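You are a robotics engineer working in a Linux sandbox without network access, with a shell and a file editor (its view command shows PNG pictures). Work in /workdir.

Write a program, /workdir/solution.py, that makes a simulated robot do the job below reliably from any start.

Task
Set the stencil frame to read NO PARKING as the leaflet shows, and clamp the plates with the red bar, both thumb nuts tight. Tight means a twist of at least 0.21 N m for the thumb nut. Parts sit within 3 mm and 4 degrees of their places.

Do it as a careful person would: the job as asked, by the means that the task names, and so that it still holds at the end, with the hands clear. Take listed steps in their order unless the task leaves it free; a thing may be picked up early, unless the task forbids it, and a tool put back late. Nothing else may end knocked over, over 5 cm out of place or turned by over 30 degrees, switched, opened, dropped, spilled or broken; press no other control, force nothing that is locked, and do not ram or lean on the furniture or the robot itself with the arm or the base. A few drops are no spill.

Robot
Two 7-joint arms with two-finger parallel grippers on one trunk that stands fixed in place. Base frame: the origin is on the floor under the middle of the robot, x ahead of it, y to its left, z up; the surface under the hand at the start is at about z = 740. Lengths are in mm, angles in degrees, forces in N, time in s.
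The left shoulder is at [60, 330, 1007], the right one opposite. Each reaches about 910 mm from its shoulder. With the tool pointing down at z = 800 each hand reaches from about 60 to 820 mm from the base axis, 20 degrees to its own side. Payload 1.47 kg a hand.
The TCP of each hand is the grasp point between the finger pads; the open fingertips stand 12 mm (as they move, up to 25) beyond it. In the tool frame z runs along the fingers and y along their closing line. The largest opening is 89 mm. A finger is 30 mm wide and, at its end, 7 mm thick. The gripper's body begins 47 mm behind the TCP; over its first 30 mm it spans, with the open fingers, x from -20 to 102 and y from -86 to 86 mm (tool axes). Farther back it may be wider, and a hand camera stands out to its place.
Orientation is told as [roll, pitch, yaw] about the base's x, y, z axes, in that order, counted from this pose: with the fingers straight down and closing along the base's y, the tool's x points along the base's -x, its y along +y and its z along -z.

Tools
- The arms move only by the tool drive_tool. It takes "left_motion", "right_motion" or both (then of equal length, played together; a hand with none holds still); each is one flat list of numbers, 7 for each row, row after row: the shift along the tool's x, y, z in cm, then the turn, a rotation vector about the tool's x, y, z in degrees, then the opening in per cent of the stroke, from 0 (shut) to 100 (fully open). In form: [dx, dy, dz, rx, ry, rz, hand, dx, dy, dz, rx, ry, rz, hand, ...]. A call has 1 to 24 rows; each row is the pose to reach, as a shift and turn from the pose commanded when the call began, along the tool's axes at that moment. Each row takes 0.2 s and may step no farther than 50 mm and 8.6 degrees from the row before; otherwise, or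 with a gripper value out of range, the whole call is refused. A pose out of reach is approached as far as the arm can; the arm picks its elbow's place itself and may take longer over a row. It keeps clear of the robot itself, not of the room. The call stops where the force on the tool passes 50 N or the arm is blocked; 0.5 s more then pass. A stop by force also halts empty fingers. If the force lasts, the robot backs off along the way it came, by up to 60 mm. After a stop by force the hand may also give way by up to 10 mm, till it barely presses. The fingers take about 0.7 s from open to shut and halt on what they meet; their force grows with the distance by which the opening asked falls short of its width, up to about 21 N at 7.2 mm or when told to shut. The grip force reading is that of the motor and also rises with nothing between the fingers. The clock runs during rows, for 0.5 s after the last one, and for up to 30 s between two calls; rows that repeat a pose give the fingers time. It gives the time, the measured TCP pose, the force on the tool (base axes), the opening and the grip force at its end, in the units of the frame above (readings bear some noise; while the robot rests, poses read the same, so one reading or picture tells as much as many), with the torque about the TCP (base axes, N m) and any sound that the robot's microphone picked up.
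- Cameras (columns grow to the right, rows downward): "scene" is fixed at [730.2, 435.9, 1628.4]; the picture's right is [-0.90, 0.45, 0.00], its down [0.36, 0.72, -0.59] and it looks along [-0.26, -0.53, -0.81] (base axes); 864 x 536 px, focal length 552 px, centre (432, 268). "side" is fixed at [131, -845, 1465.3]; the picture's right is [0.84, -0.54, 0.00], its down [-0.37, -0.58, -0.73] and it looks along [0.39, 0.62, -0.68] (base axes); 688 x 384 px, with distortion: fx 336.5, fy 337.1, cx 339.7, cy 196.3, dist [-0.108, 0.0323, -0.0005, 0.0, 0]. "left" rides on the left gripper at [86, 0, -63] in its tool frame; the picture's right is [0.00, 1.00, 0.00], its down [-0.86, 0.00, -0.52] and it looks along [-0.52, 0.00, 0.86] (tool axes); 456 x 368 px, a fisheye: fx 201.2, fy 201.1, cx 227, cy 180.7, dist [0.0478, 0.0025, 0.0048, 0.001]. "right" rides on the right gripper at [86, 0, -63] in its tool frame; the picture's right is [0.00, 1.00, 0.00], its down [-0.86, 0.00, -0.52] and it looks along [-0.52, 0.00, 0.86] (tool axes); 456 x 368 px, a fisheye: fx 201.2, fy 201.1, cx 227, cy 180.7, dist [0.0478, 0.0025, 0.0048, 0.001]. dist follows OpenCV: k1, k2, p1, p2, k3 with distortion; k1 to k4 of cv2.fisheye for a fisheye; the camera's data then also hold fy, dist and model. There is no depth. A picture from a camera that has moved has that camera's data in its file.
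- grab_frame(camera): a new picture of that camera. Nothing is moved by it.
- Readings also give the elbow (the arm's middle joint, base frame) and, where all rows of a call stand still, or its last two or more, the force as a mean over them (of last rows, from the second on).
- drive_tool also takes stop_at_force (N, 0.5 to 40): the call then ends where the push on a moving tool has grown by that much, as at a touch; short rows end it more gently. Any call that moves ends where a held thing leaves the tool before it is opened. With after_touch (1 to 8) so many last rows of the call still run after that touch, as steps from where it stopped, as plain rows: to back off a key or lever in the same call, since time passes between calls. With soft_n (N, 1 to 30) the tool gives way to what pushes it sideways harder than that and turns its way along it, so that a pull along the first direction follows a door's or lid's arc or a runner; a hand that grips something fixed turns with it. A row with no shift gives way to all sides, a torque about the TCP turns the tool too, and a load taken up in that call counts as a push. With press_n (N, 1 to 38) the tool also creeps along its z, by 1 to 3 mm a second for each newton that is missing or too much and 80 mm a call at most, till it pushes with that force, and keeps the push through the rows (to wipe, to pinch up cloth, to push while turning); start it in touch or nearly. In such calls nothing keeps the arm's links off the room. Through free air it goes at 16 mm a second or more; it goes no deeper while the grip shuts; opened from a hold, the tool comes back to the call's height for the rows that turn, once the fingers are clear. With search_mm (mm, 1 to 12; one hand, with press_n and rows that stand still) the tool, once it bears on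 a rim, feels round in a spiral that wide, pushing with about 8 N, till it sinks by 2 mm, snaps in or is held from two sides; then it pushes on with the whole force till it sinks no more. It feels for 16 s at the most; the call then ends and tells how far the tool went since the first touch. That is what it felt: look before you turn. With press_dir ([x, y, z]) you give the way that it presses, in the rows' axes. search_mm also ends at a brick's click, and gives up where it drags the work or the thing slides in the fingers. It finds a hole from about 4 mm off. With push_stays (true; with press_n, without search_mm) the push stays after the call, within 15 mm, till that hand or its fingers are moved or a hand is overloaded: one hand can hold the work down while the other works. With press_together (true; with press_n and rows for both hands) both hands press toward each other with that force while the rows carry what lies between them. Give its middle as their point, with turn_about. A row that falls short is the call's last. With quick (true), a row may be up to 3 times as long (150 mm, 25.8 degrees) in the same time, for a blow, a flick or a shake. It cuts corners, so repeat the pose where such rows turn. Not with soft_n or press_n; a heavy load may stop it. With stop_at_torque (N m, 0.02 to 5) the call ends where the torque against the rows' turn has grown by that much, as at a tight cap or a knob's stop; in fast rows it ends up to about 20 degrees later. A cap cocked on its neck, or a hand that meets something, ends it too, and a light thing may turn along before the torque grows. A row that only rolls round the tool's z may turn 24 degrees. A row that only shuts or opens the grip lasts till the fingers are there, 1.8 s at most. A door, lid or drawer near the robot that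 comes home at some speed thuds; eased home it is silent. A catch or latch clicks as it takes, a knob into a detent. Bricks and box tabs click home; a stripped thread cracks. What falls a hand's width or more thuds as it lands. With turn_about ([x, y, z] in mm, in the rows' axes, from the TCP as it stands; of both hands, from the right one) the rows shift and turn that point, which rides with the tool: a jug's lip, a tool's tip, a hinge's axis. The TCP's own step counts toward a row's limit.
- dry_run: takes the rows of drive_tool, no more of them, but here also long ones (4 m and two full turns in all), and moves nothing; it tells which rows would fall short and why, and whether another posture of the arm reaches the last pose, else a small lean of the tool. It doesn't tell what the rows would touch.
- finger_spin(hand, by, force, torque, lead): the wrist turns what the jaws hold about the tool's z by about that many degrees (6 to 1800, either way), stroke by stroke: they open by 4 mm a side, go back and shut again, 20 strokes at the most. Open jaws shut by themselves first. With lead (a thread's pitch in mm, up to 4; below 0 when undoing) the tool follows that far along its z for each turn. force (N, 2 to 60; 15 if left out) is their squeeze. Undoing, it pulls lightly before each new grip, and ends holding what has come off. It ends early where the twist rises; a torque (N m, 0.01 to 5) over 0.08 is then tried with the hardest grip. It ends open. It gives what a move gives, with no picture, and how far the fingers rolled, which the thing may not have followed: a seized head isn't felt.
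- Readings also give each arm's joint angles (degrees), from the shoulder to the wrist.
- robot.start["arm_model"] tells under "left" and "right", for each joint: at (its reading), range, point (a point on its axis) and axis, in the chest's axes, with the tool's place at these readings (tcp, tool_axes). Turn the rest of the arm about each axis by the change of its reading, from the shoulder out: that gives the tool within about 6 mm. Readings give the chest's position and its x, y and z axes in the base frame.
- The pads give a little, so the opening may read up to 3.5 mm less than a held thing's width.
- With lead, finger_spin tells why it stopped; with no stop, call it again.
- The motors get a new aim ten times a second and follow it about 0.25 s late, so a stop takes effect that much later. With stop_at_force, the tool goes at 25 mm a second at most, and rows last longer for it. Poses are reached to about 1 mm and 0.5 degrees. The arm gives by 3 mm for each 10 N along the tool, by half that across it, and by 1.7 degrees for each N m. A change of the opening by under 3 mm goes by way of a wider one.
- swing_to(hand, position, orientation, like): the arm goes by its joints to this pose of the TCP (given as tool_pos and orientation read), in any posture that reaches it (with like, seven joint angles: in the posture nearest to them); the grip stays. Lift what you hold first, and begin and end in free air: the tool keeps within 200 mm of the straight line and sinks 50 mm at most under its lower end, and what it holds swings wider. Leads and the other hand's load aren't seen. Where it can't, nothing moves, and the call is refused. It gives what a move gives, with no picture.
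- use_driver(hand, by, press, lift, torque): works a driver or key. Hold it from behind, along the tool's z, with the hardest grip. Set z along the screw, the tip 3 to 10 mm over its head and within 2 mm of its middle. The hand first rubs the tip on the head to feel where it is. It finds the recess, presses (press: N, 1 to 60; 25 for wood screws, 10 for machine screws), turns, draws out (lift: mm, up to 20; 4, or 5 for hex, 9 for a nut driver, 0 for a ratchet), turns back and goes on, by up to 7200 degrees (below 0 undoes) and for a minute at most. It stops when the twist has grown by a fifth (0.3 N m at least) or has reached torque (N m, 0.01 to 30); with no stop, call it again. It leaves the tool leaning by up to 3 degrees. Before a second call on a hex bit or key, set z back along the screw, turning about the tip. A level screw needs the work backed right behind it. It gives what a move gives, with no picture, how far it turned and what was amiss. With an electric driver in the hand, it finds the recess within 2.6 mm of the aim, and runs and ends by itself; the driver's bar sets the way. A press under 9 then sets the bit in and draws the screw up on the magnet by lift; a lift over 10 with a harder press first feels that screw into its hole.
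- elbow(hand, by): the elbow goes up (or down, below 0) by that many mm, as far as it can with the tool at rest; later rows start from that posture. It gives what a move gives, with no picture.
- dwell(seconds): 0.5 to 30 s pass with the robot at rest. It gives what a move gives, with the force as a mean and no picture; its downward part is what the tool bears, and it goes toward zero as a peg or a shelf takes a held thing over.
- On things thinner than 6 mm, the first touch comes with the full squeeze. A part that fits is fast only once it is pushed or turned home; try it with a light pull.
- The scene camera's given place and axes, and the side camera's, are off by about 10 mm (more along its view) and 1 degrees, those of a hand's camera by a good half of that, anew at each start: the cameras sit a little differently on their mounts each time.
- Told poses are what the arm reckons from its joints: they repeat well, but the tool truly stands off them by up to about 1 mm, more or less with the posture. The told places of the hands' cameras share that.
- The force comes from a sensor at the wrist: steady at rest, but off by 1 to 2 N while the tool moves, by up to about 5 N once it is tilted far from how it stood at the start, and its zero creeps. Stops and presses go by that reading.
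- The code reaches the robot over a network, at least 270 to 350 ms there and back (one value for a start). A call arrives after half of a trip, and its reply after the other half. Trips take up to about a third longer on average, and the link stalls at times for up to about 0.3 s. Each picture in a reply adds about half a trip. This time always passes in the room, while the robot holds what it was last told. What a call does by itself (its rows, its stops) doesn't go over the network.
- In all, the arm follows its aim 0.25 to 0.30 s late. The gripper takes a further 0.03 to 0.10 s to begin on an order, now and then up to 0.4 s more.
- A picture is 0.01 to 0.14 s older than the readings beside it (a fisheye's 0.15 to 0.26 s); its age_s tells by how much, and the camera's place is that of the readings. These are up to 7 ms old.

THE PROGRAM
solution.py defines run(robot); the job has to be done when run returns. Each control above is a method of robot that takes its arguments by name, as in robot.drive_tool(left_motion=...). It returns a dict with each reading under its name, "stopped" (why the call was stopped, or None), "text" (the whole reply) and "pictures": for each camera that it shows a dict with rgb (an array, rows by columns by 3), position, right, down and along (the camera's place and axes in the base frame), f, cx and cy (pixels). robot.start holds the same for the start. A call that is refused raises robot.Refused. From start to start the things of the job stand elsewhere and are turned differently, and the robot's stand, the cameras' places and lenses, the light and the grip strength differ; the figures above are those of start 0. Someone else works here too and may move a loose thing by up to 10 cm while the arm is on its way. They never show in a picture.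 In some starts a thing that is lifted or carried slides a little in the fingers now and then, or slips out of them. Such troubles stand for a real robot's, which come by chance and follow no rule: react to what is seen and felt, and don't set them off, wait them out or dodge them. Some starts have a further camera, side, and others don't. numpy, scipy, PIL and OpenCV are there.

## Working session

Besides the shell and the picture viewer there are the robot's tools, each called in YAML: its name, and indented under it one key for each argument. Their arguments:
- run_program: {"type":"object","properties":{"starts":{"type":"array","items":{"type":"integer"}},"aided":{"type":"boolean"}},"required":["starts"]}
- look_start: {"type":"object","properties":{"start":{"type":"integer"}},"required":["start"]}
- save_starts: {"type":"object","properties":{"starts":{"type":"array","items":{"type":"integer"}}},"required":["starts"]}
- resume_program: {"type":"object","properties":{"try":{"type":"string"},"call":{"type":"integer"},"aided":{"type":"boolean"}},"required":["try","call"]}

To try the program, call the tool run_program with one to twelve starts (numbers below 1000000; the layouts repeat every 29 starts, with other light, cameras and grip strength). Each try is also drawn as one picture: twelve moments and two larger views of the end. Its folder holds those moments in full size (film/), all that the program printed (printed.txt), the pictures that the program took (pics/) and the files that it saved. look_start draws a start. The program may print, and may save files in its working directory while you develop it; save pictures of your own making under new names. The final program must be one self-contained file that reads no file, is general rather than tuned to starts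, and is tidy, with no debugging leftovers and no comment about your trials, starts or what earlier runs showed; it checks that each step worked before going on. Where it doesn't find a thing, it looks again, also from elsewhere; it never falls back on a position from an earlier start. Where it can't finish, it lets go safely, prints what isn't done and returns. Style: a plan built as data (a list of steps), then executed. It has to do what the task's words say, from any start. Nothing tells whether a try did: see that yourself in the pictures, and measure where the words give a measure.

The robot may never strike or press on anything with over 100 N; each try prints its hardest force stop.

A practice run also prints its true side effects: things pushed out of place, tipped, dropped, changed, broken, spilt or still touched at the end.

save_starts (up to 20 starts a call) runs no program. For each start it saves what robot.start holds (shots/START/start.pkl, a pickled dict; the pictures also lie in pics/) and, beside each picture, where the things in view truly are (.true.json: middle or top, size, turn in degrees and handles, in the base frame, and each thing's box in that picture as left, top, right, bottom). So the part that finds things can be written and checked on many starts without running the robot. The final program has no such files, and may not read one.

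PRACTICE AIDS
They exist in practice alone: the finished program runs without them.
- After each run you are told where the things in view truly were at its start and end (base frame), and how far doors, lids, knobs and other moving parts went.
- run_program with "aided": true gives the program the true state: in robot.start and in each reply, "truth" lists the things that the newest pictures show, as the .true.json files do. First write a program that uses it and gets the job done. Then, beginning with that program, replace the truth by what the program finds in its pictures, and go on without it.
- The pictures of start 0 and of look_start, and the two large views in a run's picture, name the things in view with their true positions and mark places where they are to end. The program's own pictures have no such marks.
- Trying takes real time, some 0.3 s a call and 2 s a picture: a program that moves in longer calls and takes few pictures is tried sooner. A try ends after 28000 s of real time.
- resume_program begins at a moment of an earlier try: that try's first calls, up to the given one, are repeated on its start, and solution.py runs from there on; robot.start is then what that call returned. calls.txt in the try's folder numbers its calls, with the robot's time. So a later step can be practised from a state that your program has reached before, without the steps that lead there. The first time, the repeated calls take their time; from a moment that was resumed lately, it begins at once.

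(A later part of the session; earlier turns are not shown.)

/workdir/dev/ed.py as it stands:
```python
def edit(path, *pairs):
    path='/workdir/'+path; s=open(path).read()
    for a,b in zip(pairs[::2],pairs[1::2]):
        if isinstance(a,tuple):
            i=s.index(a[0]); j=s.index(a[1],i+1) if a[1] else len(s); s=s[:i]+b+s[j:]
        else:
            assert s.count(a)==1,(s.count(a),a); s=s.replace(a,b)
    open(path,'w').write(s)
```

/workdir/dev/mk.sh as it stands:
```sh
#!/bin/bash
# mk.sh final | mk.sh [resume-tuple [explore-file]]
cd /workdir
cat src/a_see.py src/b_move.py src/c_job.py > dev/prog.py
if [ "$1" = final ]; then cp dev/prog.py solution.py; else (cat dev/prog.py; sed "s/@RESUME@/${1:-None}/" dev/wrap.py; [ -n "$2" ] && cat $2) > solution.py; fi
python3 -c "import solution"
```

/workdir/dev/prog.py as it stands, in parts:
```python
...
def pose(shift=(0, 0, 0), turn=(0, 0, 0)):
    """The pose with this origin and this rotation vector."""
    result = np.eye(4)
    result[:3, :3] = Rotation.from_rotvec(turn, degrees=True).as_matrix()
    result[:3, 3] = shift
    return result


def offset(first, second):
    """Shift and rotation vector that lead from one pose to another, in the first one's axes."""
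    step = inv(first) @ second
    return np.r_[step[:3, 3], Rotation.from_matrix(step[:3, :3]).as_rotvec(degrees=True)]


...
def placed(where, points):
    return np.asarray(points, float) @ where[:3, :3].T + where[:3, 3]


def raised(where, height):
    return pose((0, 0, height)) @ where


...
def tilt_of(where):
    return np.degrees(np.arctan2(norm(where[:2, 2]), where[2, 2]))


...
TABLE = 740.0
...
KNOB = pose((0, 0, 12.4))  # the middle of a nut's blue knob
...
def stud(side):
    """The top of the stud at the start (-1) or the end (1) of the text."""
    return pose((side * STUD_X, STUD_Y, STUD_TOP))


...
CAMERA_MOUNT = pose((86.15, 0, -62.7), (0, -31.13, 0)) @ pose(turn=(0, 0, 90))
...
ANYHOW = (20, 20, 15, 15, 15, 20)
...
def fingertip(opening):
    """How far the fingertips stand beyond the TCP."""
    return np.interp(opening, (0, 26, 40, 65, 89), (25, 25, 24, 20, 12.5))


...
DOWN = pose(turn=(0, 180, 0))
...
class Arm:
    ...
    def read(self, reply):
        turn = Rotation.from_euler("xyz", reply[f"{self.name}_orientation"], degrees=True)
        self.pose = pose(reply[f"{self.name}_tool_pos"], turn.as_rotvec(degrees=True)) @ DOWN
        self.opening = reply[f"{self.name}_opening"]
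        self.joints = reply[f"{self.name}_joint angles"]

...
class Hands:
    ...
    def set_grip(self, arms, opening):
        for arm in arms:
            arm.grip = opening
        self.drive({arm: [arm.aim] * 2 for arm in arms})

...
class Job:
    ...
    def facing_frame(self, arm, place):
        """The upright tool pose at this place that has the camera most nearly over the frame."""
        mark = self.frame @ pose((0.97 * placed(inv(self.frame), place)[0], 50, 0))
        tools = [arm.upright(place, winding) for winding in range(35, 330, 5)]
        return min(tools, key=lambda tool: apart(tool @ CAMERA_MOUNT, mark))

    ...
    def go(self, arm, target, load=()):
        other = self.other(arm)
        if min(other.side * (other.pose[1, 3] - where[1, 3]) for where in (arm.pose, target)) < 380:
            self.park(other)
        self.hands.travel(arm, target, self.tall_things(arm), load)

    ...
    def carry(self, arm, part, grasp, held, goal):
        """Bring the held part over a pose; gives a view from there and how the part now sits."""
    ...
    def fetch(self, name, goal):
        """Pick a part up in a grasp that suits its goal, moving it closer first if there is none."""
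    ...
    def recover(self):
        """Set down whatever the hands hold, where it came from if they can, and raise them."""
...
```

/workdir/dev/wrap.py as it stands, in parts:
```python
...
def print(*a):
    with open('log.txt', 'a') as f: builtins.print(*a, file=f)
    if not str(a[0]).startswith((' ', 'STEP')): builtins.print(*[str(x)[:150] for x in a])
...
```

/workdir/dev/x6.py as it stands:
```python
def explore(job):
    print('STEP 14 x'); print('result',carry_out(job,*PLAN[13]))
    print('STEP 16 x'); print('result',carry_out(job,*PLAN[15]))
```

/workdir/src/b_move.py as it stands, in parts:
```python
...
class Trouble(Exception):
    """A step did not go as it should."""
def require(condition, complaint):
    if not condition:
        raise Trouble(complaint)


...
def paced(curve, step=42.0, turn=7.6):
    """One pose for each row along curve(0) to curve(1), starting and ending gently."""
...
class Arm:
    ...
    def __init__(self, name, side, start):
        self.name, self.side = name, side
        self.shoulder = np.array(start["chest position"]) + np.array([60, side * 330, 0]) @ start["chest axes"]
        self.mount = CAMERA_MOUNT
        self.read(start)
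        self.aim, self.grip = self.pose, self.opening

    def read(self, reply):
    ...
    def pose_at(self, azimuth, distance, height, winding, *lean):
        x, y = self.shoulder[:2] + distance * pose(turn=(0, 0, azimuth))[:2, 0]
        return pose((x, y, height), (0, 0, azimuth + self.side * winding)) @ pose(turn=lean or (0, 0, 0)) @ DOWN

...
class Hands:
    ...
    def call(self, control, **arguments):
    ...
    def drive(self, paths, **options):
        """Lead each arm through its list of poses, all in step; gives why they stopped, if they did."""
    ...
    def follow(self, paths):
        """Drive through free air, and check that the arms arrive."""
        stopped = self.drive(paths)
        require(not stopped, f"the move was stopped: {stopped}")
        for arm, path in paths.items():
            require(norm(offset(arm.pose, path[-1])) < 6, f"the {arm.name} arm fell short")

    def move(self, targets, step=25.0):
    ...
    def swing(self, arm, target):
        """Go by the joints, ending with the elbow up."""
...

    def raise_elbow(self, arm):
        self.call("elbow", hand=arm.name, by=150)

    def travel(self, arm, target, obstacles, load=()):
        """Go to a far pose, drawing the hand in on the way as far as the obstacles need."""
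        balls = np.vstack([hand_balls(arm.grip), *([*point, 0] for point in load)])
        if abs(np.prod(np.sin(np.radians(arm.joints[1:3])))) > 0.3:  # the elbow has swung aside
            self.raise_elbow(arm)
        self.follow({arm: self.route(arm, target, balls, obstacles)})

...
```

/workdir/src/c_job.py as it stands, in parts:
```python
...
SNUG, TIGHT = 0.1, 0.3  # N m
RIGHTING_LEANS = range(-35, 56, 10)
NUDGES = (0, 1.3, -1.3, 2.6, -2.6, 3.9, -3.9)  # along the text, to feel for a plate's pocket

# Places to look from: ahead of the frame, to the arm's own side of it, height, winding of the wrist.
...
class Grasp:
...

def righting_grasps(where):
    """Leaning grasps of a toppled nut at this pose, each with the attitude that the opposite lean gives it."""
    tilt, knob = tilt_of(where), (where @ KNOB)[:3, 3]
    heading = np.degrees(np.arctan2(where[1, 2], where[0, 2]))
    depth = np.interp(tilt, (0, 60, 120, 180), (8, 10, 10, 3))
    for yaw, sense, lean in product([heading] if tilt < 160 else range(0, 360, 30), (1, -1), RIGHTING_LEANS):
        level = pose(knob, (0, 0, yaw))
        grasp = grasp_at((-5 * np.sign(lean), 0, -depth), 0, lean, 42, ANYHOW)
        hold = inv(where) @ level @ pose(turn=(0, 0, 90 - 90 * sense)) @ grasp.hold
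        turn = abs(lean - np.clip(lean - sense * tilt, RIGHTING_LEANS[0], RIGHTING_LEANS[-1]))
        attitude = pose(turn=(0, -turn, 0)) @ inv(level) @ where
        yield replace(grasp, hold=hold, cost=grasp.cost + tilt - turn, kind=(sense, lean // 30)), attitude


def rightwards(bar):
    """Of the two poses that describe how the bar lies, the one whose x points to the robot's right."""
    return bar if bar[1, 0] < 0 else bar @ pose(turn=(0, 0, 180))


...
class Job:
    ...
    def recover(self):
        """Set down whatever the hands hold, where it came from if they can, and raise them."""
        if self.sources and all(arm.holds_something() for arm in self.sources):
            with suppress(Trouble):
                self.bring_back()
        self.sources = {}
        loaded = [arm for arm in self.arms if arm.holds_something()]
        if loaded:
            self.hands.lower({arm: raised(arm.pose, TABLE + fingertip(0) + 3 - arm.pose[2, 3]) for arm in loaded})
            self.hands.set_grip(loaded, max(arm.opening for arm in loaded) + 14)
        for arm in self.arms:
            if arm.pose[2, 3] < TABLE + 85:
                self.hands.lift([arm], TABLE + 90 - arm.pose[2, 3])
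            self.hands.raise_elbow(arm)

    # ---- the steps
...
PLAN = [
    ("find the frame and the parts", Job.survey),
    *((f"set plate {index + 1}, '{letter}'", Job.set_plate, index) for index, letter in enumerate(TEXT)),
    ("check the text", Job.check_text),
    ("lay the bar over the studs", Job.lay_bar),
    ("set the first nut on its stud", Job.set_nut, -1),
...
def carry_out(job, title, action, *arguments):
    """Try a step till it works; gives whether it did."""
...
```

```bash
cd /workdir/dev; cp -r ../src ../bak/src_039; python3 - <<'E'
from ed import edit
s=open('/workdir/src/c_job.py').read()
a=s.index('def righting_grasps'); b=s.index('def rightwards')
new='''def overhang(aside, lean, tilt):
    """How far leaning fingertips reach below a tilted nut whose knob they hold this far aside of their middle."""
    sine, cosine = np.sin(np.radians(lean)), np.cos(np.radians(lean))
    return max(0, PINCH * cosine + 15 * abs(sine) - aside * sine - np.interp(tilt, (0, 110, 180), (11.5, 13, 4.5)))


def righting_grasps(where):
    """Leaning grasps of a toppled nut at this pose, each with the attitude that the opposite lean gives it."""
    tilt, knob = tilt_of(where), (where @ KNOB)[:3, 3]
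    heading = np.degrees(np.arctan2(where[1, 2], where[0, 2]))
    for yaw, sense, lean in product([heading] if tilt < 160 else range(0, 360, 30), (1, -1), RIGHTING_LEANS):
        last = np.clip(lean - sense * tilt, RIGHTING_LEANS[0], RIGHTING_LEANS[-1])
        rest = tilt - abs(last - lean)
        misfit, aside = min((9 * overhang(x, lean, tilt) + 3 * overhang(x, last, rest) + 0.3 * abs(x), x)
                            for x in range(-9, 10))
        level = pose(knob, (0, 0, yaw))
        hand = pose((0, 0, overhang(aside, lean, tilt)), (0, 0, 90 - 90 * sense)) @ pose(turn=(0, lean, 0))
        hold = inv(where) @ level @ hand @ pose((-aside, 0, fingertip(0) - PINCH)) @ DOWN
        grasp = Grasp(hold, 42, ANYHOW, False, 0.4 * abs(lean) + rest + misfit, (sense, lean // 30))
        yield grasp, pose(turn=(0, rest - tilt, 0)) @ inv(level) @ where


'''
s=s[:a]+new+s[b:]
s=s.replace("RIGHTING_LEANS = range(-35, 56, 10)\n","RIGHTING_LEANS = range(-35, 56, 10)\nPINCH = 5.0  # how far the fingertips reach past the middle of a toppled nut's knob\n")
open('/workdir/src/c_job.py','w').write(s)
E
cat t54.py; cd ..; dev/mk.sh "('038_start381920',14)" dev/x6.py; cd dev; time python3 t54.py
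```

```text
from lv import *
import time
s=states('038_start381920')[0]
s14=dict(s,loose=[('nut','NUT',on_table(611,340,0)),('nut','NUT',on_table(386,-290,0))],grips=[0,32],calls=211)
pickle.dump({0:s,14:s14},open(rundir('038_start381920')+'/states.pkl','wb'))
s=states('038_start29026')[0]; f=dict(s['fitted']); f['nut',-1]=('nut','NUT',pose((385,154,763.7))); f2=dict(f); f2['nut',1]=('nut','NUT',raised(s['frame']@stud(1),-4))
pickle.dump({0:s,16:dict(s,fitted=f2,calls=229)},open(rundir('038_start29026')+'/states.pkl','wb'))
start=pickle.load(open('/workdir/shots/0/start.pkl','rb'))
def job_of(s):
    job=Job(NS(start=start)); P=lambda t: Part(t[0],SH[t[1]],t[2])
    job.frame,job.leaflet,job.fitted=s['frame'],s['leaflet'],{k:P(t) for k,t in s['fitted'].items()}
    for a in job.arms: a.pose=a.aim=a.upright((390,job.frame[1,3]/2+a.side*500,TABLE+170),120)
    return job
def test(r,p,tilt,head):
    job=job_of(states(r)[0]); nut=Part('nut',NUT,pose(p,(0,0,head))@pose(turn=(0,tilt,0))@inv(KNOB)); job.loose=[nut]; t=time.time()
    c,arm,g,stop=job.best_righting(nut)
    if not arm: print(p,tilt,head,'NONE'); return
    a,b=nut.pose@g.hold,stop@g.hold
    print(p,tilt,head,f'cost {c:.0f} {arm.name} -> tilt {tilt_of(stop):.0f}',arm.stance(a).round(),arm.stance(b).round(),f'bend {arm.wrist_bend(a):.0f} {arm.wrist_bend(b):.0f} {time.time()-t:.1f}s')
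test('038_start29026',(413,-379,767),112,-6)
for h in range(-143,200,45): test('038_start381920',(605,323,754),90,h)
for p in ((605,323),(420,100),(700,0),(300,-400),(780,380)):
    test('038_start381920',(*p,745.6),180,0); test('038_start381920',(*p,753),45,30); test('038_start381920',(*p,754),90,0);test('038_start381920',(*p,754),90,180)
test('038_start381920',(556,205,752),180,0)
(413, -379, 767) 112 -6 cost 126 right -> tilt 32 [ -8. 369. 783. 178.   0. -25.   0.] [-16. 253. 785.  74.  -0.  55.  -0.] bend 62 60 0.3s
(605, 323, 754) 90 -143 cost 59 left -> tilt 20 [ -1. 537. 772.  38.   0. -15.  -0.] [ -1. 510. 786. 271.  -0.  55.  -0.] bend 21 56 0.5s
(605, 323, 754) 90 -98 cost 44 left -> tilt 10 [ -2. 544. 770.  84.   0. -25.   0.] [ -1. 510. 785. 271.  -0.  55.  -0.] bend 40 56 0.6s
(605, 323, 754) 90 -53 cost 44 left -> tilt 10 [ -2. 552. 770. 129.   0. -25.   0.] [ -1. 510. 785. 271.  -0.  55.  -0.] bend 69 56 0.6s
(605, 323, 754) 90 -8 cost 44 left -> tilt 10 [ -1. 557. 770. 173.  -0. -25.  -0.] [ -1. 510. 785. 271.  -0.  55.  -0.] bend 84 56 0.3s
(605, 323, 754) 90 37 cost 44 left -> tilt 10 [  0. 555. 770. 217.  -0. -25.  -0.] [ -1. 510. 785. 271.  -0.  55.  -0.] bend 76 56 0.6s
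(605, 323, 754) 90 82 cost 44 left -> tilt 10 [  1. 547. 770. 261.  -0. -25.  -0.] [ -1. 510. 785. 271.  -0.  55.  -0.] bend 49 56 0.6s
(605, 323, 754) 90 127 cost 46 left -> tilt 10 [  0. 538. 770. 307.  -0. -25.  -0.] [ -1. 510. 785. 271.  -0.  55.  -0.] bend 18 56 0.7s
(605, 323, 754) 90 172 cost 96 left -> tilt 40 [ -1. 539. 773. 173.  -0.  15.  -0.] [ -1. 510. 787.  91.  -0. -35.   0.] bend 15 46 0.4s
(605, 323, 745.6) 180 0 cost 285 left -> tilt 120 [ -1. 551. 767. 181.   0.  -5.   0.] [ -1. 510. 786. 271.  -0.  55.   0.] bend 48 56 0.6s
(605, 323, 753) 45 30 cost 6 left -> tilt 0 [ -1. 549. 773. 211.  -0.  -5.  -0.] [ -1. 510. 787. 271.  -0.  40.   0.] bend 48 48 0.4s
(605, 323, 754) 90 0 cost 44 left -> tilt 10 [ -1. 557. 770. 181.   0. -25.   0.] [ -1. 510. 785. 271.  -0.  55.  -0.] bend 84 56 0.3s
(605, 323, 754) 90 180 cost 97 left -> tilt 40 [ -1. 539. 773. 181.   0.  15.   0.] [ -1. 510. 787.  91.   0. -35.   0.] bend 15 46 0.4s
(420, 100, 745.6) 180 0 cost 285 left -> tilt 120 [-32. 432. 767. 212.   0.  -5.   0.] [-34. 435. 786. 259.  -0.  55.  -0.] bend 36 38 0.8s
(420, 100, 753) 45 30 cost 6 left -> tilt 0 [-32. 429. 773. 242.  -0.  -5.  -0.] [-34. 436. 787. 259.  -0.  40.  -0.] bend 33 32 0.4s
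(420, 100, 754) 90 0 cost 44 left -> tilt 10 [-32. 437. 770. 212.   0. -25.   0.] [-34. 435. 785. 259.  -0.  55.  -0.] bend 62 38 0.5s
(420, 100, 754) 90 180 cost 51 right -> tilt 10 [ 51. 553. 770.  51.   0. -25.   0.] [ 38. 481. 785.  83.  -0.  55.   0.] bend 18 61 0.6s
(700, 0, 745.6) 180 0 cost 295 left -> tilt 120 [-28. 717. 767.  58.  -0.  -5.  -0.] [-43. 492. 786. 268.  -0.  55.  -0.] bend 62 51 0.6s
(700, 0, 753) 45 30 cost 16 right -> tilt 0 [ 27. 723. 773. 177.  -0.   5.  -0.] [ 41. 500. 787.  86.  -0.  50.  -0.] bend 59 56 0.4s
(700, 0, 754) 90 0 cost 95 left -> tilt 40 [-27. 722. 774. 207.   0.   5.   0.] [-43. 492. 785. 268.  -0.  55.  -0.] bend 60 51 0.4s
(700, 0, 754) 90 180 cost 50 left -> tilt 10 [-28. 709. 770.  28.   0. -25.   0.] [-43. 492. 785. 268.  -0.  55.  -0.] bend 24 51 0.4s
(300, -400, 745.6) 180 0 cost 285 right -> tilt 120 [-16. 256. 767. 164.   0.  -5.   0.] [-15. 384. 786.  75.  -0.  55.   0.] bend 28 63 0.6s
(300, -400, 753) 45 30 cost 6 right -> tilt 0 [-16. 253. 773. 134.  -0.  -5.  -0.] [-15. 382. 787.  75.  -0.  40.   0.] bend 29 52 0.4s
(300, -400, 754) 90 0 cost 44 right -> tilt 10 [-16. 262. 770. 164.   0. -25.   0.] [-15. 383. 785.  75.  -0.  55.  -0.] bend 53 62 0.3s
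(300, -400, 754) 90 180 cost 114 right -> tilt 50 [-16. 248. 774. 164.   0.   5.   0.] [-15. 382. 787. 255.   0. -35.   0.] bend 18 48 0.4s
(780, 380, 745.6) 180 0 cost 295 left -> tilt 120 [  4. 718. 767.  56.   0.  -5.  -0.] [  2. 510. 786. 268.  -0.  55.  -0.] bend 62 52 0.5s
(780, 380, 753) 45 30 cost 16 left -> tilt 0 [  4. 725. 773. 206.  -0.   5.  -0.] [  3. 510. 787. 267.  -0.  50.   0.] bend 60 49 0.4s
(780, 380, 754) 90 0 cost 94 left -> tilt 40 [  4. 724. 774. 176.   0.   5.   0.] [  2. 510. 785. 268.  -0.  55.   0.] bend 59 52 0.3s
(780, 380, 754) 90 180 cost 83 left -> tilt 30 [  4. 711. 771. 176.   0.  25.  -0.] [  3. 510. 788.  87.   0. -35.   0.] bend 18 44 0.3s
(556, 205, 752) 180 0 cost 340 left -> tilt 120 [-14. 517. 774. 194.   0.  -5.   0.] [-19. 380. 786. 244.  -0.  55.  -0.] bend 45 21 0.6s
real	0m14.700s
user	0m14.648s
sys	0m0.097s
```

```bash
cd /workdir/dev; python3 - <<'E'
from ed import edit
edit('src/c_job.py',"0.4 * abs(lean) + rest + misfit","0.4 * abs(lean) + 2 * rest + misfit")
E
cat > x7.py <<'E'
def explore(job):
    print('STEP 14 x'); print('result',carry_out(job,*PLAN[13]))
E
cd ..; dev/mk.sh "('038_start381920',14)" dev/x7.py; cd dev; python3 t54.py | cut -c1-120 | sed -n '1,14p;30p'
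```

```text
(413, -379, 767) 112 -6 cost 178 right -> tilt 22 [ -8. 368. 783. 178.   0. -35.   0.] [-17. 254. 781.  73.  -0.  55.  -
(605, 323, 754) 90 -143 cost 99 left -> tilt 20 [ -1. 537. 772.  38.   0. -15.  -0.] [ -1. 510. 786. 271.  -0.  55.  -0.
(605, 323, 754) 90 -98 cost 63 left -> tilt 0 [ -2. 543. 768. 264.  -0.  55.   0.] [ -1. 510. 785.  91.   0. -35.   0.] 
(605, 323, 754) 90 -53 cost 50 left -> tilt 0 [ -2. 552. 770. 129.   0. -35.   0.] [ -1. 510. 781. 271.  -0.  55.  -0.] 
(605, 323, 754) 90 -8 cost 60 left -> tilt 0 [ -1. 556. 770. 173.  -0. -35.  -0.] [ -1. 510. 781. 271.  -0.  55.  -0.] b
(605, 323, 754) 90 37 cost 52 left -> tilt 0 [ -0. 554. 770. 217.  -0. -35.  -0.] [ -1. 510. 781. 271.  -0.  55.  -0.] b
(605, 323, 754) 90 82 cost 50 left -> tilt 0 [  0. 546. 770. 262.  -0. -35.  -0.] [ -1. 510. 781. 271.  -0.  55.  -0.] b
(605, 323, 754) 90 127 cost 57 left -> tilt 0 [  0. 538. 770. 307.   0. -35.  -0.] [ -1. 510. 781. 271.  -0.  55.  -0.] 
(605, 323, 754) 90 172 cost 116 left -> tilt 0 [ -1. 530. 768. 173.  -0.  55.   0.] [ -1. 510. 785.  91.  -0. -35.   0.]
(605, 323, 745.6) 180 0 cost 499 left -> tilt 90 [  0. 545. 768.  90.   0.  55.   0.] [ -2. 510. 781.  92.  -0. -35.   0
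(605, 323, 753) 45 30 cost 6 left -> tilt 0 [ -1. 549. 773. 211.  -0.  -5.  -0.] [ -1. 510. 787. 271.  -0.  40.   0.] be
(605, 323, 754) 90 0 cost 61 left -> tilt 0 [ -1. 556. 770. 181.   0. -35.   0.] [ -1. 510. 781. 271.  -0.  55.  -0.] be
(605, 323, 754) 90 180 cost 118 left -> tilt 0 [ -1. 530. 768. 181.   0.  55.   0.] [ -1. 510. 785.  91.   0. -35.   0.]
(420, 100, 745.6) 180 0 cost 499 left -> tilt 90 [-31. 432. 768.  61.  -0.  55.  -0.] [-35. 434. 781.  80.   0. -35.   0
(556, 205, 752) 180 0 cost 547 left -> tilt 90 [-13. 515. 774.  73.   0.  55.  -0.] [-20. 395. 781. 110.   0. -35.  -0.]
```

resume_program:
  try: "038_start381920"
  call: 211

```text
start 381920: the program ran to its end; ended at 546 s after 34 calls; force stops 0; side effects: none; picture: runs/040_start381920/film.png
truly, at the start (base frame, mm): stencil frame middle [551.0, -25.0, 758.0], turned -91.0 degrees; letter n plate middle [716.0, 386.0, 750.0], turned -101.0 degrees; letter o plate middle [672.0, -121.0, 750.0], turned -92.0 degrees; blank plate middle [715.0, 286.0, 750.0], turned -157.0 degrees; letter p plate middle [469.0, 338.0, 750.0], turned 61.0 degrees; letter a plate middle [684.0, -227.0, 750.0], turned -58.0 degrees; letter r plate middle [545.0, 500.0, 750.0], turned -70.0 degrees; letter k plate middle [730.0, 47.0, 750.0], turned -73.0 degrees; letter i plate middle [542.0, -413.0, 750.0], turned 44.0 degrees; letter n plate middle [756.0, -381.0, 750.0], turned -12.0 degrees; letter g plate middle [719.0, -44.0, 750.0], turned -103.0 degrees; clamp bar middle [441.0, -19.0, 748.0], turned -90.0 degrees; thumb nut middle [611.0, 340.0, 749.0], turned 146.0 degrees; thumb nut middle [386.0, -290.0, 749.0], turned -27.0 degrees
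truly, at the end (base frame, mm): stencil frame middle [551.0, -25.0, 758.0], turned -91.0 degrees; letter n plate middle [556.0, 205.0, 755.0], turned -92.0 degrees; letter o plate middle [555.0, 154.0, 755.0], turned -92.0 degrees; blank plate middle [554.0, 102.0, 755.0], turned -92.0 degrees; letter p plate middle [553.0, 51.0, 755.0], turned -91.0 degrees; letter a plate middle [551.0, 0.0, 755.0], turned -91.0 degrees; letter r plate middle [551.0, -50.0, 755.0], turned -92.0 degrees; letter k plate middle [549.0, -102.0, 755.0], turned -91.0 degrees; letter i plate middle [547.0, -153.0, 755.0], turned -91.0 degrees; letter n plate middle [546.0, -203.0, 755.0], turned -91.0 degrees; letter g plate middle [545.0, -254.0, 755.0], turned -91.0 degrees; clamp bar middle [517.0, -24.0, 755.0], turned -91.0 degrees; thumb nut middle [523.0, 247.0, 777.0], turned -134.0 degrees; thumb nut middle [386.0, -290.0, 749.0], turned -27.0 degrees
set the first nut on its stud: the part does not lie where it was seen
result True
```

```bash
cd /workdir; grep -v "fit NUT 0.[0-5]\|TEXT .*out of reach" runs/040_*/log.txt | grep -A1 "pick>\|stand_up\|view\|^set\|thread" | cut -c1-190 | head -70
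```

```text
  c213 view 0 left pick
set the first nut on its stud: the part does not lie where it was seen
  c214 t447.4 drive lift>move>follow l [611.4, 340.2, 829.5] [0.1, 0.1, -165.0] F[-0.5, 0.2, -0.2] T[-0.02, -0.1, 0.01] o42.5/0.1 q[-14  26  15 108  -8  48  20] 
--
  c218 view 1 left pick
  c219 t457.7 drive go>travel>follow l [595.3, 316.1, 816.8] [0.0, -14.9, 39.5] F[-0.6, 0.4, -0.9] T[-0.03, -0.11, -0.01] o42.5/0.0 q[ -30   23   35  121  -42   35 -105] 
--
  c220 view 2 left pick
   fit NUT 0.79 d[ 2.16  0.01 -1.64  1.75 -4.71  0.01] at[614.72 330.69 753.8   87.3  -50.71 -50.16]
--
  c221 t466.9 drive pick>take>lower l [594.6, 315.4, 770.6] [-0.2, -25.0, 34.8] F[-0.7, 0.5, -0.3] T[-0.04, -0.12, -0.04] o42.5/0.1 q[-21  27  24 124 -70  25 -82] 
   miss l [ 0.15 -0.65  0.3  -0.06 -0.04  0.09]
  c222 t468.4 drive pick>take>set_grip l [594.6, 315.5, 770.7] [-0.1, -25.0, 34.8] F[-0.8, 0.6, -0.6] T[-0.04, -0.15, -0.05] o27.4/27.9 q[-21  27  24 124 -70  25 -83] 
   miss l [ 0.12 -0.46  0.35  0.04 -0.03  0.08]
--
  c226 t480.3 drive stand_up>move>follow l [570.7, 320.8, 786.0] [0.1, 55.1, -90.0] F[-0.3, 0.0, 0.0] T[0.03, -0.09, 0.01] o27.4/27.9 q[ 71  63 -60 107   1  55 110] 
   miss l [ 0.7  -0.68  0.43  0.1   0.1   0.  ]
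  c227 t483.8 drive fetch>stand_up>lower l [570.3, 321.9, 769.8] [0.1, 55.1, -89.9] F[-0.7, 0.0, 0.4] T[0.07, -0.12, -0.04] o27.4/27.8 q[ 70  65 -59 106   1  54 110] STOP stopped in row 13 (
   miss l [0.3  0.42 9.23 0.1  0.1  0.1 ]
  c228 t485.3 drive stand_up>let_go>set_grip l [570.3, 321.9, 769.8] [0.1, 55.1, -89.9] F[-0.4, 0.0, 0.0] T[0.05, -0.09, 0.0] o42.5/0.1 q[ 70  65 -59 106   1  54 110] 
   miss l [0.25 0.35 0.03 0.09 0.08 0.09]
--
  c232 view 3 left pick
   fit NUT 0.95 d[ 0.14 -2.06  0.01 -0.    0.    0.  ] at[ 568.66  333.78  740.01   -0.      0.   -130.16]
  c233 t495.2 drive pick>take>lower l [568.3, 333.8, 770.1] [0.1, 0.2, -130.0] F[-0.7, 0.3, -0.4] T[-0.05, -0.12, 0.02] o42.5/0.0 q[  6  25  -7 120   5  35  46] 
   miss l [-0.36  0.02  0.09  0.1   0.2   0.16]
  c234 t496.9 drive pick>take>set_grip l [568.3, 333.9, 770.2] [0.1, 0.2, -130.0] F[-0.8, 0.3, -0.4] T[-0.04, -0.12, 0.01] o28.1/27.9 q[  6  25  -7 120   5  35  46] 
   miss l [-0.31  0.12  0.18  0.09  0.17  0.13]
--
  c237 view 4 left carry
   fit NUT 0.95 d[ 0.52 -0.14  0.04  0.15 -0.43 -0.  ] at[521.44 247.33 801.31   0.14  -0.83 174.75]
--
  c238 t503.1 drive thread_nut>move>follow l [522.8, 246.9, 814.3] [-0.1, 0.7, 174.9] F[-0.6, 0.3, -0.8] T[-0.06, -0.1, 0.01] o28.1/28.0 q[  7  13   3 128  -1  38   6] 
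   miss l [ 0.24 -0.38 -0.67 -0.06  0.08 -0.06]
  c239 t507.0 drive set_nut>thread_nut>lower l [522.7, 247.0, 804.6] [0.0, 0.7, 174.9] F[-0.7, 0.5, -0.8] T[-0.05, -0.07, 0.01] o28.1/28.0 q[  7  14   3 129  -2  36   6] STOP stopped in row 
   miss l [ 0.14 -0.28  5.19  0.04  0.08 -0.06]
  c240 t509.5 drive set_nut>thread_nut>press l [522.4, 247.2, 799.1] [-0.1, 0.7, 175.0] F[-4.8, 0.9, 7.6] T[0.02, 0.04, 0.02] o27.7/28.2 q[  7  15   3 129  -2  35   6] 
   miss l [-0.18 -0.04 -5.52 -0.06  0.06  0.05]
  c241 t538.8 finge set_nut>thread_nut>spin l [523.2, 247.2, 797.7] [-0.4, 0.0, 84.9] F[-0.6, 0.4, -0.8] T[-0.06, -0.1, 0.01] o41.8/0.0 q[-16  17  26 128 -13  36 -76] 
   TEXT fingers rolled: 450.0 | strokes: 4
  c242 t540.0 drive thread_nut>let_go>set_grip l [523.2, 247.2, 797.7] [-0.4, 0.0, 84.9] F[-0.8, 0.4, -0.8] T[-0.06, -0.14, 0.01] o41.8/0.0 q[-16  17  26 128 -13  36 -76] 
   miss l [0. 0. 0. 0. 0. 0.]
--
  c245 view 5 left set_nut
   fit BAR 1.00 d[-0.26 -1.75 -0.07 -0.01 -0.04 -0.25] at[513.96 -23.86 746.43  -0.01  -0.04 -91.65]
```

```bash
cd /workdir/dev; cat > x8.py <<'E'
DROPS = [(-1, (-230, -8), 50), (-1, (-200, -27), 0), (-1, (-275, -38), 30), (-1, (-150, 38), 40)]
def explore(job):
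    t0 = time.time()
    for k, (side, place, lean) in enumerate(DROPS):
        def act(job):
            arm, nut, grasp, held, goal = job.fetch("nut", job.frame @ stud(side))
            tool = job.facing_frame(arm, placed(job.frame, (*place, 90))) @ pose(turn=(0, lean, 0))
            tool[:3, 3] += placed(job.frame, (*place, 70)) - (tool @ held @ KNOB)[:3, 3]
            job.go(arm, tool)
            job.hands.set_grip([arm], 45); job.hands.set_grip([arm], 0)
            print('dropped', k, round(time.time() - t0))
            try: job.carry(arm, nut, grasp, held, raised(goal, -20))
            except Trouble as t: print(t); job.recover()
        if not carry_out(job, f'fetch {k}', act): return
        if time.time() - t0 > 1000: break
    print('result', carry_out(job, *PLAN[13]))
E
cd ..; dev/mk.sh "('038_start381920',14)" dev/x8.py
```

```text
(no output)
```

resume_program:
  try: "038_start381920"
  call: 211

```text
start 381920: the program ran to its end; ended at 687 s after 78 calls; force stops 0; side effects: none; picture: runs/041_start381920/film.png
truly, at the start (base frame, mm): stencil frame middle [551.0, -25.0, 758.0], turned -91.0 degrees; letter n plate middle [716.0, 386.0, 750.0], turned -101.0 degrees; letter o plate middle [672.0, -121.0, 750.0], turned -92.0 degrees; blank plate middle [715.0, 286.0, 750.0], turned -157.0 degrees; letter p plate middle [469.0, 338.0, 750.0], turned 61.0 degrees; letter a plate middle [684.0, -227.0, 750.0], turned -58.0 degrees; letter r plate middle [545.0, 500.0, 750.0], turned -70.0 degrees; letter k plate middle [730.0, 47.0, 750.0], turned -73.0 degrees; letter i plate middle [542.0, -413.0, 750.0], turned 44.0 degrees; letter n plate middle [756.0, -381.0, 750.0], turned -12.0 degrees; letter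 g plate middle [719.0, -44.0, 750.0], turned -103.0 degrees; clamp bar middle [441.0, -19.0, 748.0], turned -90.0 degrees; thumb nut middle [611.0, 340.0, 749.0], turned 146.0 degrees; thumb nut middle [386.0, -290.0, 749.0], turned -27.0 degrees
truly, at the end (base frame, mm): stencil frame middle [551.0, -25.0, 758.0], turned -91.0 degrees; letter n plate middle [556.0, 205.0, 755.0], turned -92.0 degrees; letter o plate middle [555.0, 154.0, 755.0], turned -92.0 degrees; blank plate middle [554.0, 102.0, 755.0], turned -92.0 degrees; letter p plate middle [553.0, 51.0, 755.0], turned -91.0 degrees; letter a plate middle [551.0, 0.0, 755.0], turned -91.0 degrees; letter r plate middle [550.0, -50.0, 755.0], turned -92.0 degrees; letter k plate middle [549.0, -102.0, 755.0], turned -91.0 degrees; letter i plate middle [547.0, -153.0, 755.0], turned -91.0 degrees; letter n plate middle [546.0, -203.0, 755.0], turned -91.0 degrees; letter g plate middle [545.0, -254.0, 755.0], turned -91.0 degrees; clamp bar middle [517.0, -24.0, 755.0], turned -91.0 degrees; thumb nut middle [566.0, 201.0, 756.0], turned -50.0 degrees; thumb nut middle [386.0, -290.0, 749.0], turned -27.0 degrees
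fetch 0: the part does not lie where it was seen
dropped 0 87
the part is no longer in the fingers
fetch 1: the left arm fell short
fetch 1: the left arm fell short
fetch 1: the left arm fell short
fetch 1: the left arm fell short
fetch 1: the left arm fell short
fetch 1: the left arm fell short
fetch 1: the left arm fell short
fetch 1: the left arm fell short
fetch 1: the left arm fell short
fetch 1: the left arm fell short
fetch 1: the left arm fell short
fetch 1: the left arm fell short
```

```bash
cd /workdir; sed -n '/^dropped/,$p' runs/041_*/log.txt | grep -v "fit NUT 0.[0-5]\|elbow.* r \|TEXT right" | cut -c1-200 | head -50
```

```text
dropped 0 87
  c239 t507.0 drive go>travel>follow l [522.3, 246.6, 830.9] [0.2, -0.1, 175.1] F[-0.2, 0.7, -0.4] T[-0.1, -0.04, 0.0] o0.0/21.5 q[  42   48  -53   90 -138  -64  153] 
   miss l [ 0.78 -0.28  0.02  0.1   0.    0.19]
  c240 view 4 left carry
the part is no longer in the fingers
  c241 t509.2 elbow act>recover>raise_elbow l [521.9, 246.9, 831.2] [0.2, -0.1, 175.1] F[-0.8, 0.2, -0.7] T[-0.02, -0.13, 0.0] o0.0/21.1 q[  22   38  -18   88 -166  -56  174] 
   TEXT left hand out of reach, approached as far as the arm can: row 1
  c243 t522.4 drive go>travel>follow l [521.7, 247.3, 827.3] [0.2, 0.0, -142.3] F[-0.6, 0.4, -0.3] T[-0.05, -0.1, 0.0] o42.1/0.0 q[ 54  85 -95  96 -96 -95 175] 
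   TEXT left hand out of reach, approached as far as the arm can: row 8 (row 8: joint 6, 7 at its end (1 is at the shoulder); short by 2.0 mm and 10.0 degrees)
   miss l [ -1.41   0.87   2.3    0.2    0.   -27.29]
fetch 1: the left arm fell short
  c244 t523.5 elbow explore>recover>raise_elbow l [521.6, 247.4, 827.3] [0.2, 0.0, -142.3] F[-0.4, 0.0, -0.4] T[0.0, -0.06, 0.01] o42.1/0.1 q[ 54  85 -95  96 -96 -95 175] 
   TEXT left hand out of reach, approached as far as the arm can: row 1
  c246 t535.9 elbow go>travel>raise_elbow l [521.6, 247.5, 827.2] [0.2, 0.0, -142.3] F[-0.3, 0.2, -0.5] T[-0.03, -0.05, 0.01] o42.1/0.0 q[ 54  85 -95  96 -96 -95 175] 
   TEXT left hand out of reach, approached as far as the arm can: row 1
  c247 t537.0 drive go>travel>follow l [521.6, 248.6, 827.0] [0.2, 0.0, -141.7] F[-0.5, 0.7, -0.9] T[-0.1, -0.09, 0.01] o42.1/0.1 q[ 54  85 -95  96 -96 -95 176] 
   TEXT left hand out of reach, approached as far as the arm can: row 1 (row 1: joint 6, 7 at its end (1 is at the shoulder); short by 1.0 mm and 3.0 degrees)
   miss l [ -1.51   2.17   2.     0.2    0.   -26.69]
fetch 1: the left arm fell short
  c248 t538.2 elbow explore>recover>raise_elbow l [521.6, 248.5, 827.0] [0.2, 0.0, -141.8] F[-0.5, 0.5, -0.7] T[-0.08, -0.09, 0.0] o42.1/0.1 q[ 54  85 -95  96 -96 -95 176] 
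   TEXT left hand out of reach, approached as far as the arm can: row 1
  c250 t550.9 elbow go>travel>raise_elbow l [521.6, 248.5, 827.0] [0.2, 0.0, -141.8] F[-0.8, 0.3, -1.1] T[-0.04, -0.13, 0.01] o42.1/0.1 q[ 54  85 -95  96 -96 -95 176] 
   TEXT left hand out of reach, approached as far as the arm can: row 1
  c251 t552.0 drive go>travel>follow l [520.5, 248.3, 827.3] [0.2, 0.0, -141.7] F[-0.7, 0.4, -0.6] T[-0.05, -0.1, 0.0] o42.1/0.1 q[ 54  85 -95  96 -96 -95 175] 
   TEXT left hand out of reach, approached as far as the arm can: row 1 (row 1: joint 6, 7 at its end (1 is at the shoulder); short by 1.0 mm and 3.0 degrees)
   miss l [ -2.61   1.87   2.3    0.2    0.   -26.69]
fetch 1: the left arm fell short
  c252 t553.1 elbow explore>recover>raise_elbow l [520.5, 248.3, 827.3] [0.2, 0.0, -141.8] F[-0.7, 0.4, -0.8] T[-0.05, -0.11, 0.01] o42.1/0.0 q[ 54  85 -95  96 -96 -95 175] 
   TEXT left hand out of reach, approached as far as the arm can: row 1
  c254 t565.8 elbow go>travel>raise_elbow l [520.5, 248.3, 827.3] [0.2, 0.0, -141.8] F[-0.5, 0.3, -0.5] T[-0.03, -0.08, 0.0] o42.1/0.0 q[ 54  85 -95  96 -96 -95 175] 
   TEXT left hand out of reach, approached as far as the arm can: row 1
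  c255 t566.9 drive go>travel>follow l [519.5, 249.7, 827.1] [0.2, 0.0, -141.2] F[-0.6, 0.3, -0.7] T[-0.04, -0.11, 0.0] o42.1/0.0 q[ 54  85 -95  97 -96 -95 176] 
   TEXT left hand out of reach, approached as far as the arm can: row 1 (row 1: joint 6, 7 at its end (1 is at the shoulder); short by 1.0 mm and 3.0 degrees)
   miss l [ -3.61   3.27   2.1    0.2    0.   -26.19]
fetch 1: the left arm fell short
  c256 t568.0 elbow explore>recover>raise_elbow l [519.5, 249.6, 827.1] [0.2, 0.0, -141.3] F[-0.7, 0.5, -0.7] T[-0.07, -0.12, 0.0] o42.1/0.2 q[ 54  85 -95  97 -96 -95 176] 
   TEXT left hand out of reach, approached as far as the arm can: row 1
  c258 t580.2 elbow go>travel>raise_elbow l [519.5, 249.7, 827.1] [0.2, 0.0, -141.2] F[-0.6, 0.0, -0.7] T[0.01, -0.09, 0.01] o42.1/0.1 q[ 54  85 -95  97 -96 -95 176] 
   TEXT left hand out of reach, approached as far as the arm can: row 1
  c259 t581.5 drive go>travel>follow l [519.5, 249.7, 826.1] [0.9, 0.1, -140.8] F[-0.7, 0.1, -0.6] T[0.0, -0.12, 0.01] o42.1/0.1 q[ 54  84 -95  98 -95 -94 175] 
   TEXT left hand out of reach, approached as far as the arm can: row 1 (row 1: joint 6, 7 at its end (1 is at the shoulder); short by 1.0 mm and 3.0 degrees)
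   miss l [ -3.61   3.27   1.1    0.9    0.1  -25.79]
fetch 1: the left arm fell short
  c260 t582.7 elbow explore>recover>raise_elbow l [519.5, 249.9, 826.0] [0.9, 0.1, -140.7] F[-0.7, 0.1, -0.6] T[0.0, -0.12, 0.0] o42.1/0.0 q[ 54  84 -95  98 -95 -94 175] 
   TEXT left hand out of reach, approached as far as the arm can: row 1
  c262 t595.4 elbow go>travel>raise_elbow l [519.5, 249.9, 826.0] [0.9, 0.1, -140.7] F[-0.9, 0.2, -0.6] T[-0.01, -0.14, 0.01] o42.1/0.1 q[ 54  84 -95  98 -95 -94 175] 
   TEXT left hand out of reach, approached as far as the arm can: row 1
  c263 t596.5 drive go>travel>follow l [518.3, 251.1, 826.1] [0.9, 0.1, -140.7] F[-0.7, 0.2, -0.7] T[-0.03, -0.12, 0.01] o42.1/0.0 q[ 54  84 -95  98 -95 -94 175] 
   TEXT left hand out of reach, approached as far as the arm can: row 1 (row 1: joint 6, 7 at its end (1 is at the shoulder); short by 1.0 mm and 3.0 degrees)
   miss l [ -4.81   4.67   1.1    0.9    0.1  -25.69]
```

```bash
cd /workdir/dev; python3 - <<'E'
from ed import edit
edit('src/b_move.py',
"""        self.mount = CAMERA_MOUNT
        self.read(start)
""","""        self.mount = CAMERA_MOUNT
        self.fell_short = False
        self.read(start)
""",
"""            require(norm(offset(arm.pose, path[-1])) < 6, f"the {arm.name} arm fell short")
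""","""            if norm(offset(arm.pose, path[-1])) > 6:
                arm.fell_short = True
                raise Trouble(f"the {arm.name} arm fell short")
""",
'''    def raise_elbow(self, arm):
        self.call("elbow", hand=arm.name, by=150)

''','''    def unwind(self, arm):
        """Bring the arm back into its usual posture if it has strayed from it."""
        if arm.fell_short or arm.joints[5] < 0:  # the wrist bends the wrong way
            self.drive({arm: paced(lambda share: raised(arm.aim, share * (TABLE + 260 - arm.aim[2, 3])))})
            self.swing(arm, arm.pose_at(0, 340, TABLE + 260, 120))
            arm.fell_short = False
        elif abs(np.prod(np.sin(np.radians(arm.joints[1:3])))) > 0.3:  # the elbow has swung aside
            self.call("elbow", hand=arm.name, by=150)

''',
"""        if abs(np.prod(np.sin(np.radians(arm.joints[1:3])))) > 0.3:  # the elbow has swung aside
            self.raise_elbow(arm)
        self.follow(""","""        self.unwind(arm)
        self.follow(""")
edit('src/c_job.py',"""            self.hands.raise_elbow(arm)
""","")
E
cd ..; grep -ho "q\[[^]]*\]" runs/0[23]*/log.txt | tr -d 'q[]' | awk '{n++; if($6<10)a++; if($6<0)b++} END{print n,a,b}'; grep -h "fell short" runs/03[3-8]*/printed.txt | sort | uniq -c
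sed -i 's/(-230, -8), 50/(-230, -8), 50/; s/(-275, -38), 30/(-275, -38), -30/; s/(-150, 38), 40/(-150, 38), -40/' dev/x8.py; dev/mk.sh "('038_start381920',14)" dev/x8.py
```

```text
9044 1 1
      1 letting go: the left arm fell short
      7 set the second nut on its stud: the right arm fell short
```

resume_program:
  try: "038_start381920"
  call: 211

```text
start 381920: the program ran to its end; ended at 716 s after 98 calls; force stops 0; side effects: none; picture: runs/042_start381920/film.png
truly, at the start (base frame, mm): stencil frame middle [551.0, -25.0, 758.0], turned -91.0 degrees; letter n plate middle [716.0, 386.0, 750.0], turned -101.0 degrees; letter o plate middle [672.0, -121.0, 750.0], turned -92.0 degrees; blank plate middle [715.0, 286.0, 750.0], turned -157.0 degrees; letter p plate middle [469.0, 338.0, 750.0], turned 61.0 degrees; letter a plate middle [684.0, -227.0, 750.0], turned -58.0 degrees; letter r plate middle [545.0, 500.0, 750.0], turned -70.0 degrees; letter k plate middle [730.0, 47.0, 750.0], turned -73.0 degrees; letter i plate middle [542.0, -413.0, 750.0], turned 44.0 degrees; letter n plate middle [756.0, -381.0, 750.0], turned -12.0 degrees; letter g plate middle [719.0, -44.0, 750.0], turned -103.0 degrees; clamp bar middle [441.0, -19.0, 748.0], turned -90.0 degrees; thumb nut middle [611.0, 340.0, 749.0], turned 146.0 degrees; thumb nut middle [386.0, -290.0, 749.0], turned -27.0 degrees
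truly, at the end (base frame, mm): stencil frame middle [551.0, -25.0, 758.0], turned -91.0 degrees; letter n plate middle [556.0, 205.0, 755.0], turned -92.0 degrees; letter o plate middle [555.0, 154.0, 755.0], turned -92.0 degrees; blank plate middle [554.0, 102.0, 755.0], turned -92.0 degrees; letter p plate middle [553.0, 51.0, 755.0], turned -91.0 degrees; letter a plate middle [551.0, 0.0, 755.0], turned -91.0 degrees; letter r plate middle [550.0, -50.0, 755.0], turned -92.0 degrees; letter k plate middle [549.0, -102.0, 755.0], turned -91.0 degrees; letter i plate middle [547.0, -153.0, 755.0], turned -91.0 degrees; letter n plate middle [546.0, -203.0, 755.0], turned -91.0 degrees; letter g plate middle [545.0, -254.0, 755.0], turned -91.0 degrees; clamp bar middle [517.0, -24.0, 755.0], turned -91.0 degrees; thumb nut middle [572.0, 203.0, 756.0], turned -53.0 degrees; thumb nut middle [529.0, 175.0, 772.0], turned 26.0 degrees
fetch 0: the part does not lie where it was seen
dropped 0 69
the part is no longer in the fingers
fetch 1: the part does not lie where it was seen
dropped 1 118
the part is no longer in the fingers
fetch 2: the part does not lie where it was seen
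fetch 2: the part is nowhere to be seen
fetch 2: no hand can take the nut where it lies
fetch 2: no hand can take the nut where it lies
fetch 2: no hand can take the nut where it lies
fetch 2: no hand can take the nut where it lies
fetch 2: no hand can take the nut where it lies
fetch 2: no hand can take the nut where it lies
fetch 2: no hand can take the nut where it lies
fetch 2: no hand can take the nut where it lies
fetch 2: no hand can take the nut where it lies
fetch 2: no hand can take the nut where it lies
```

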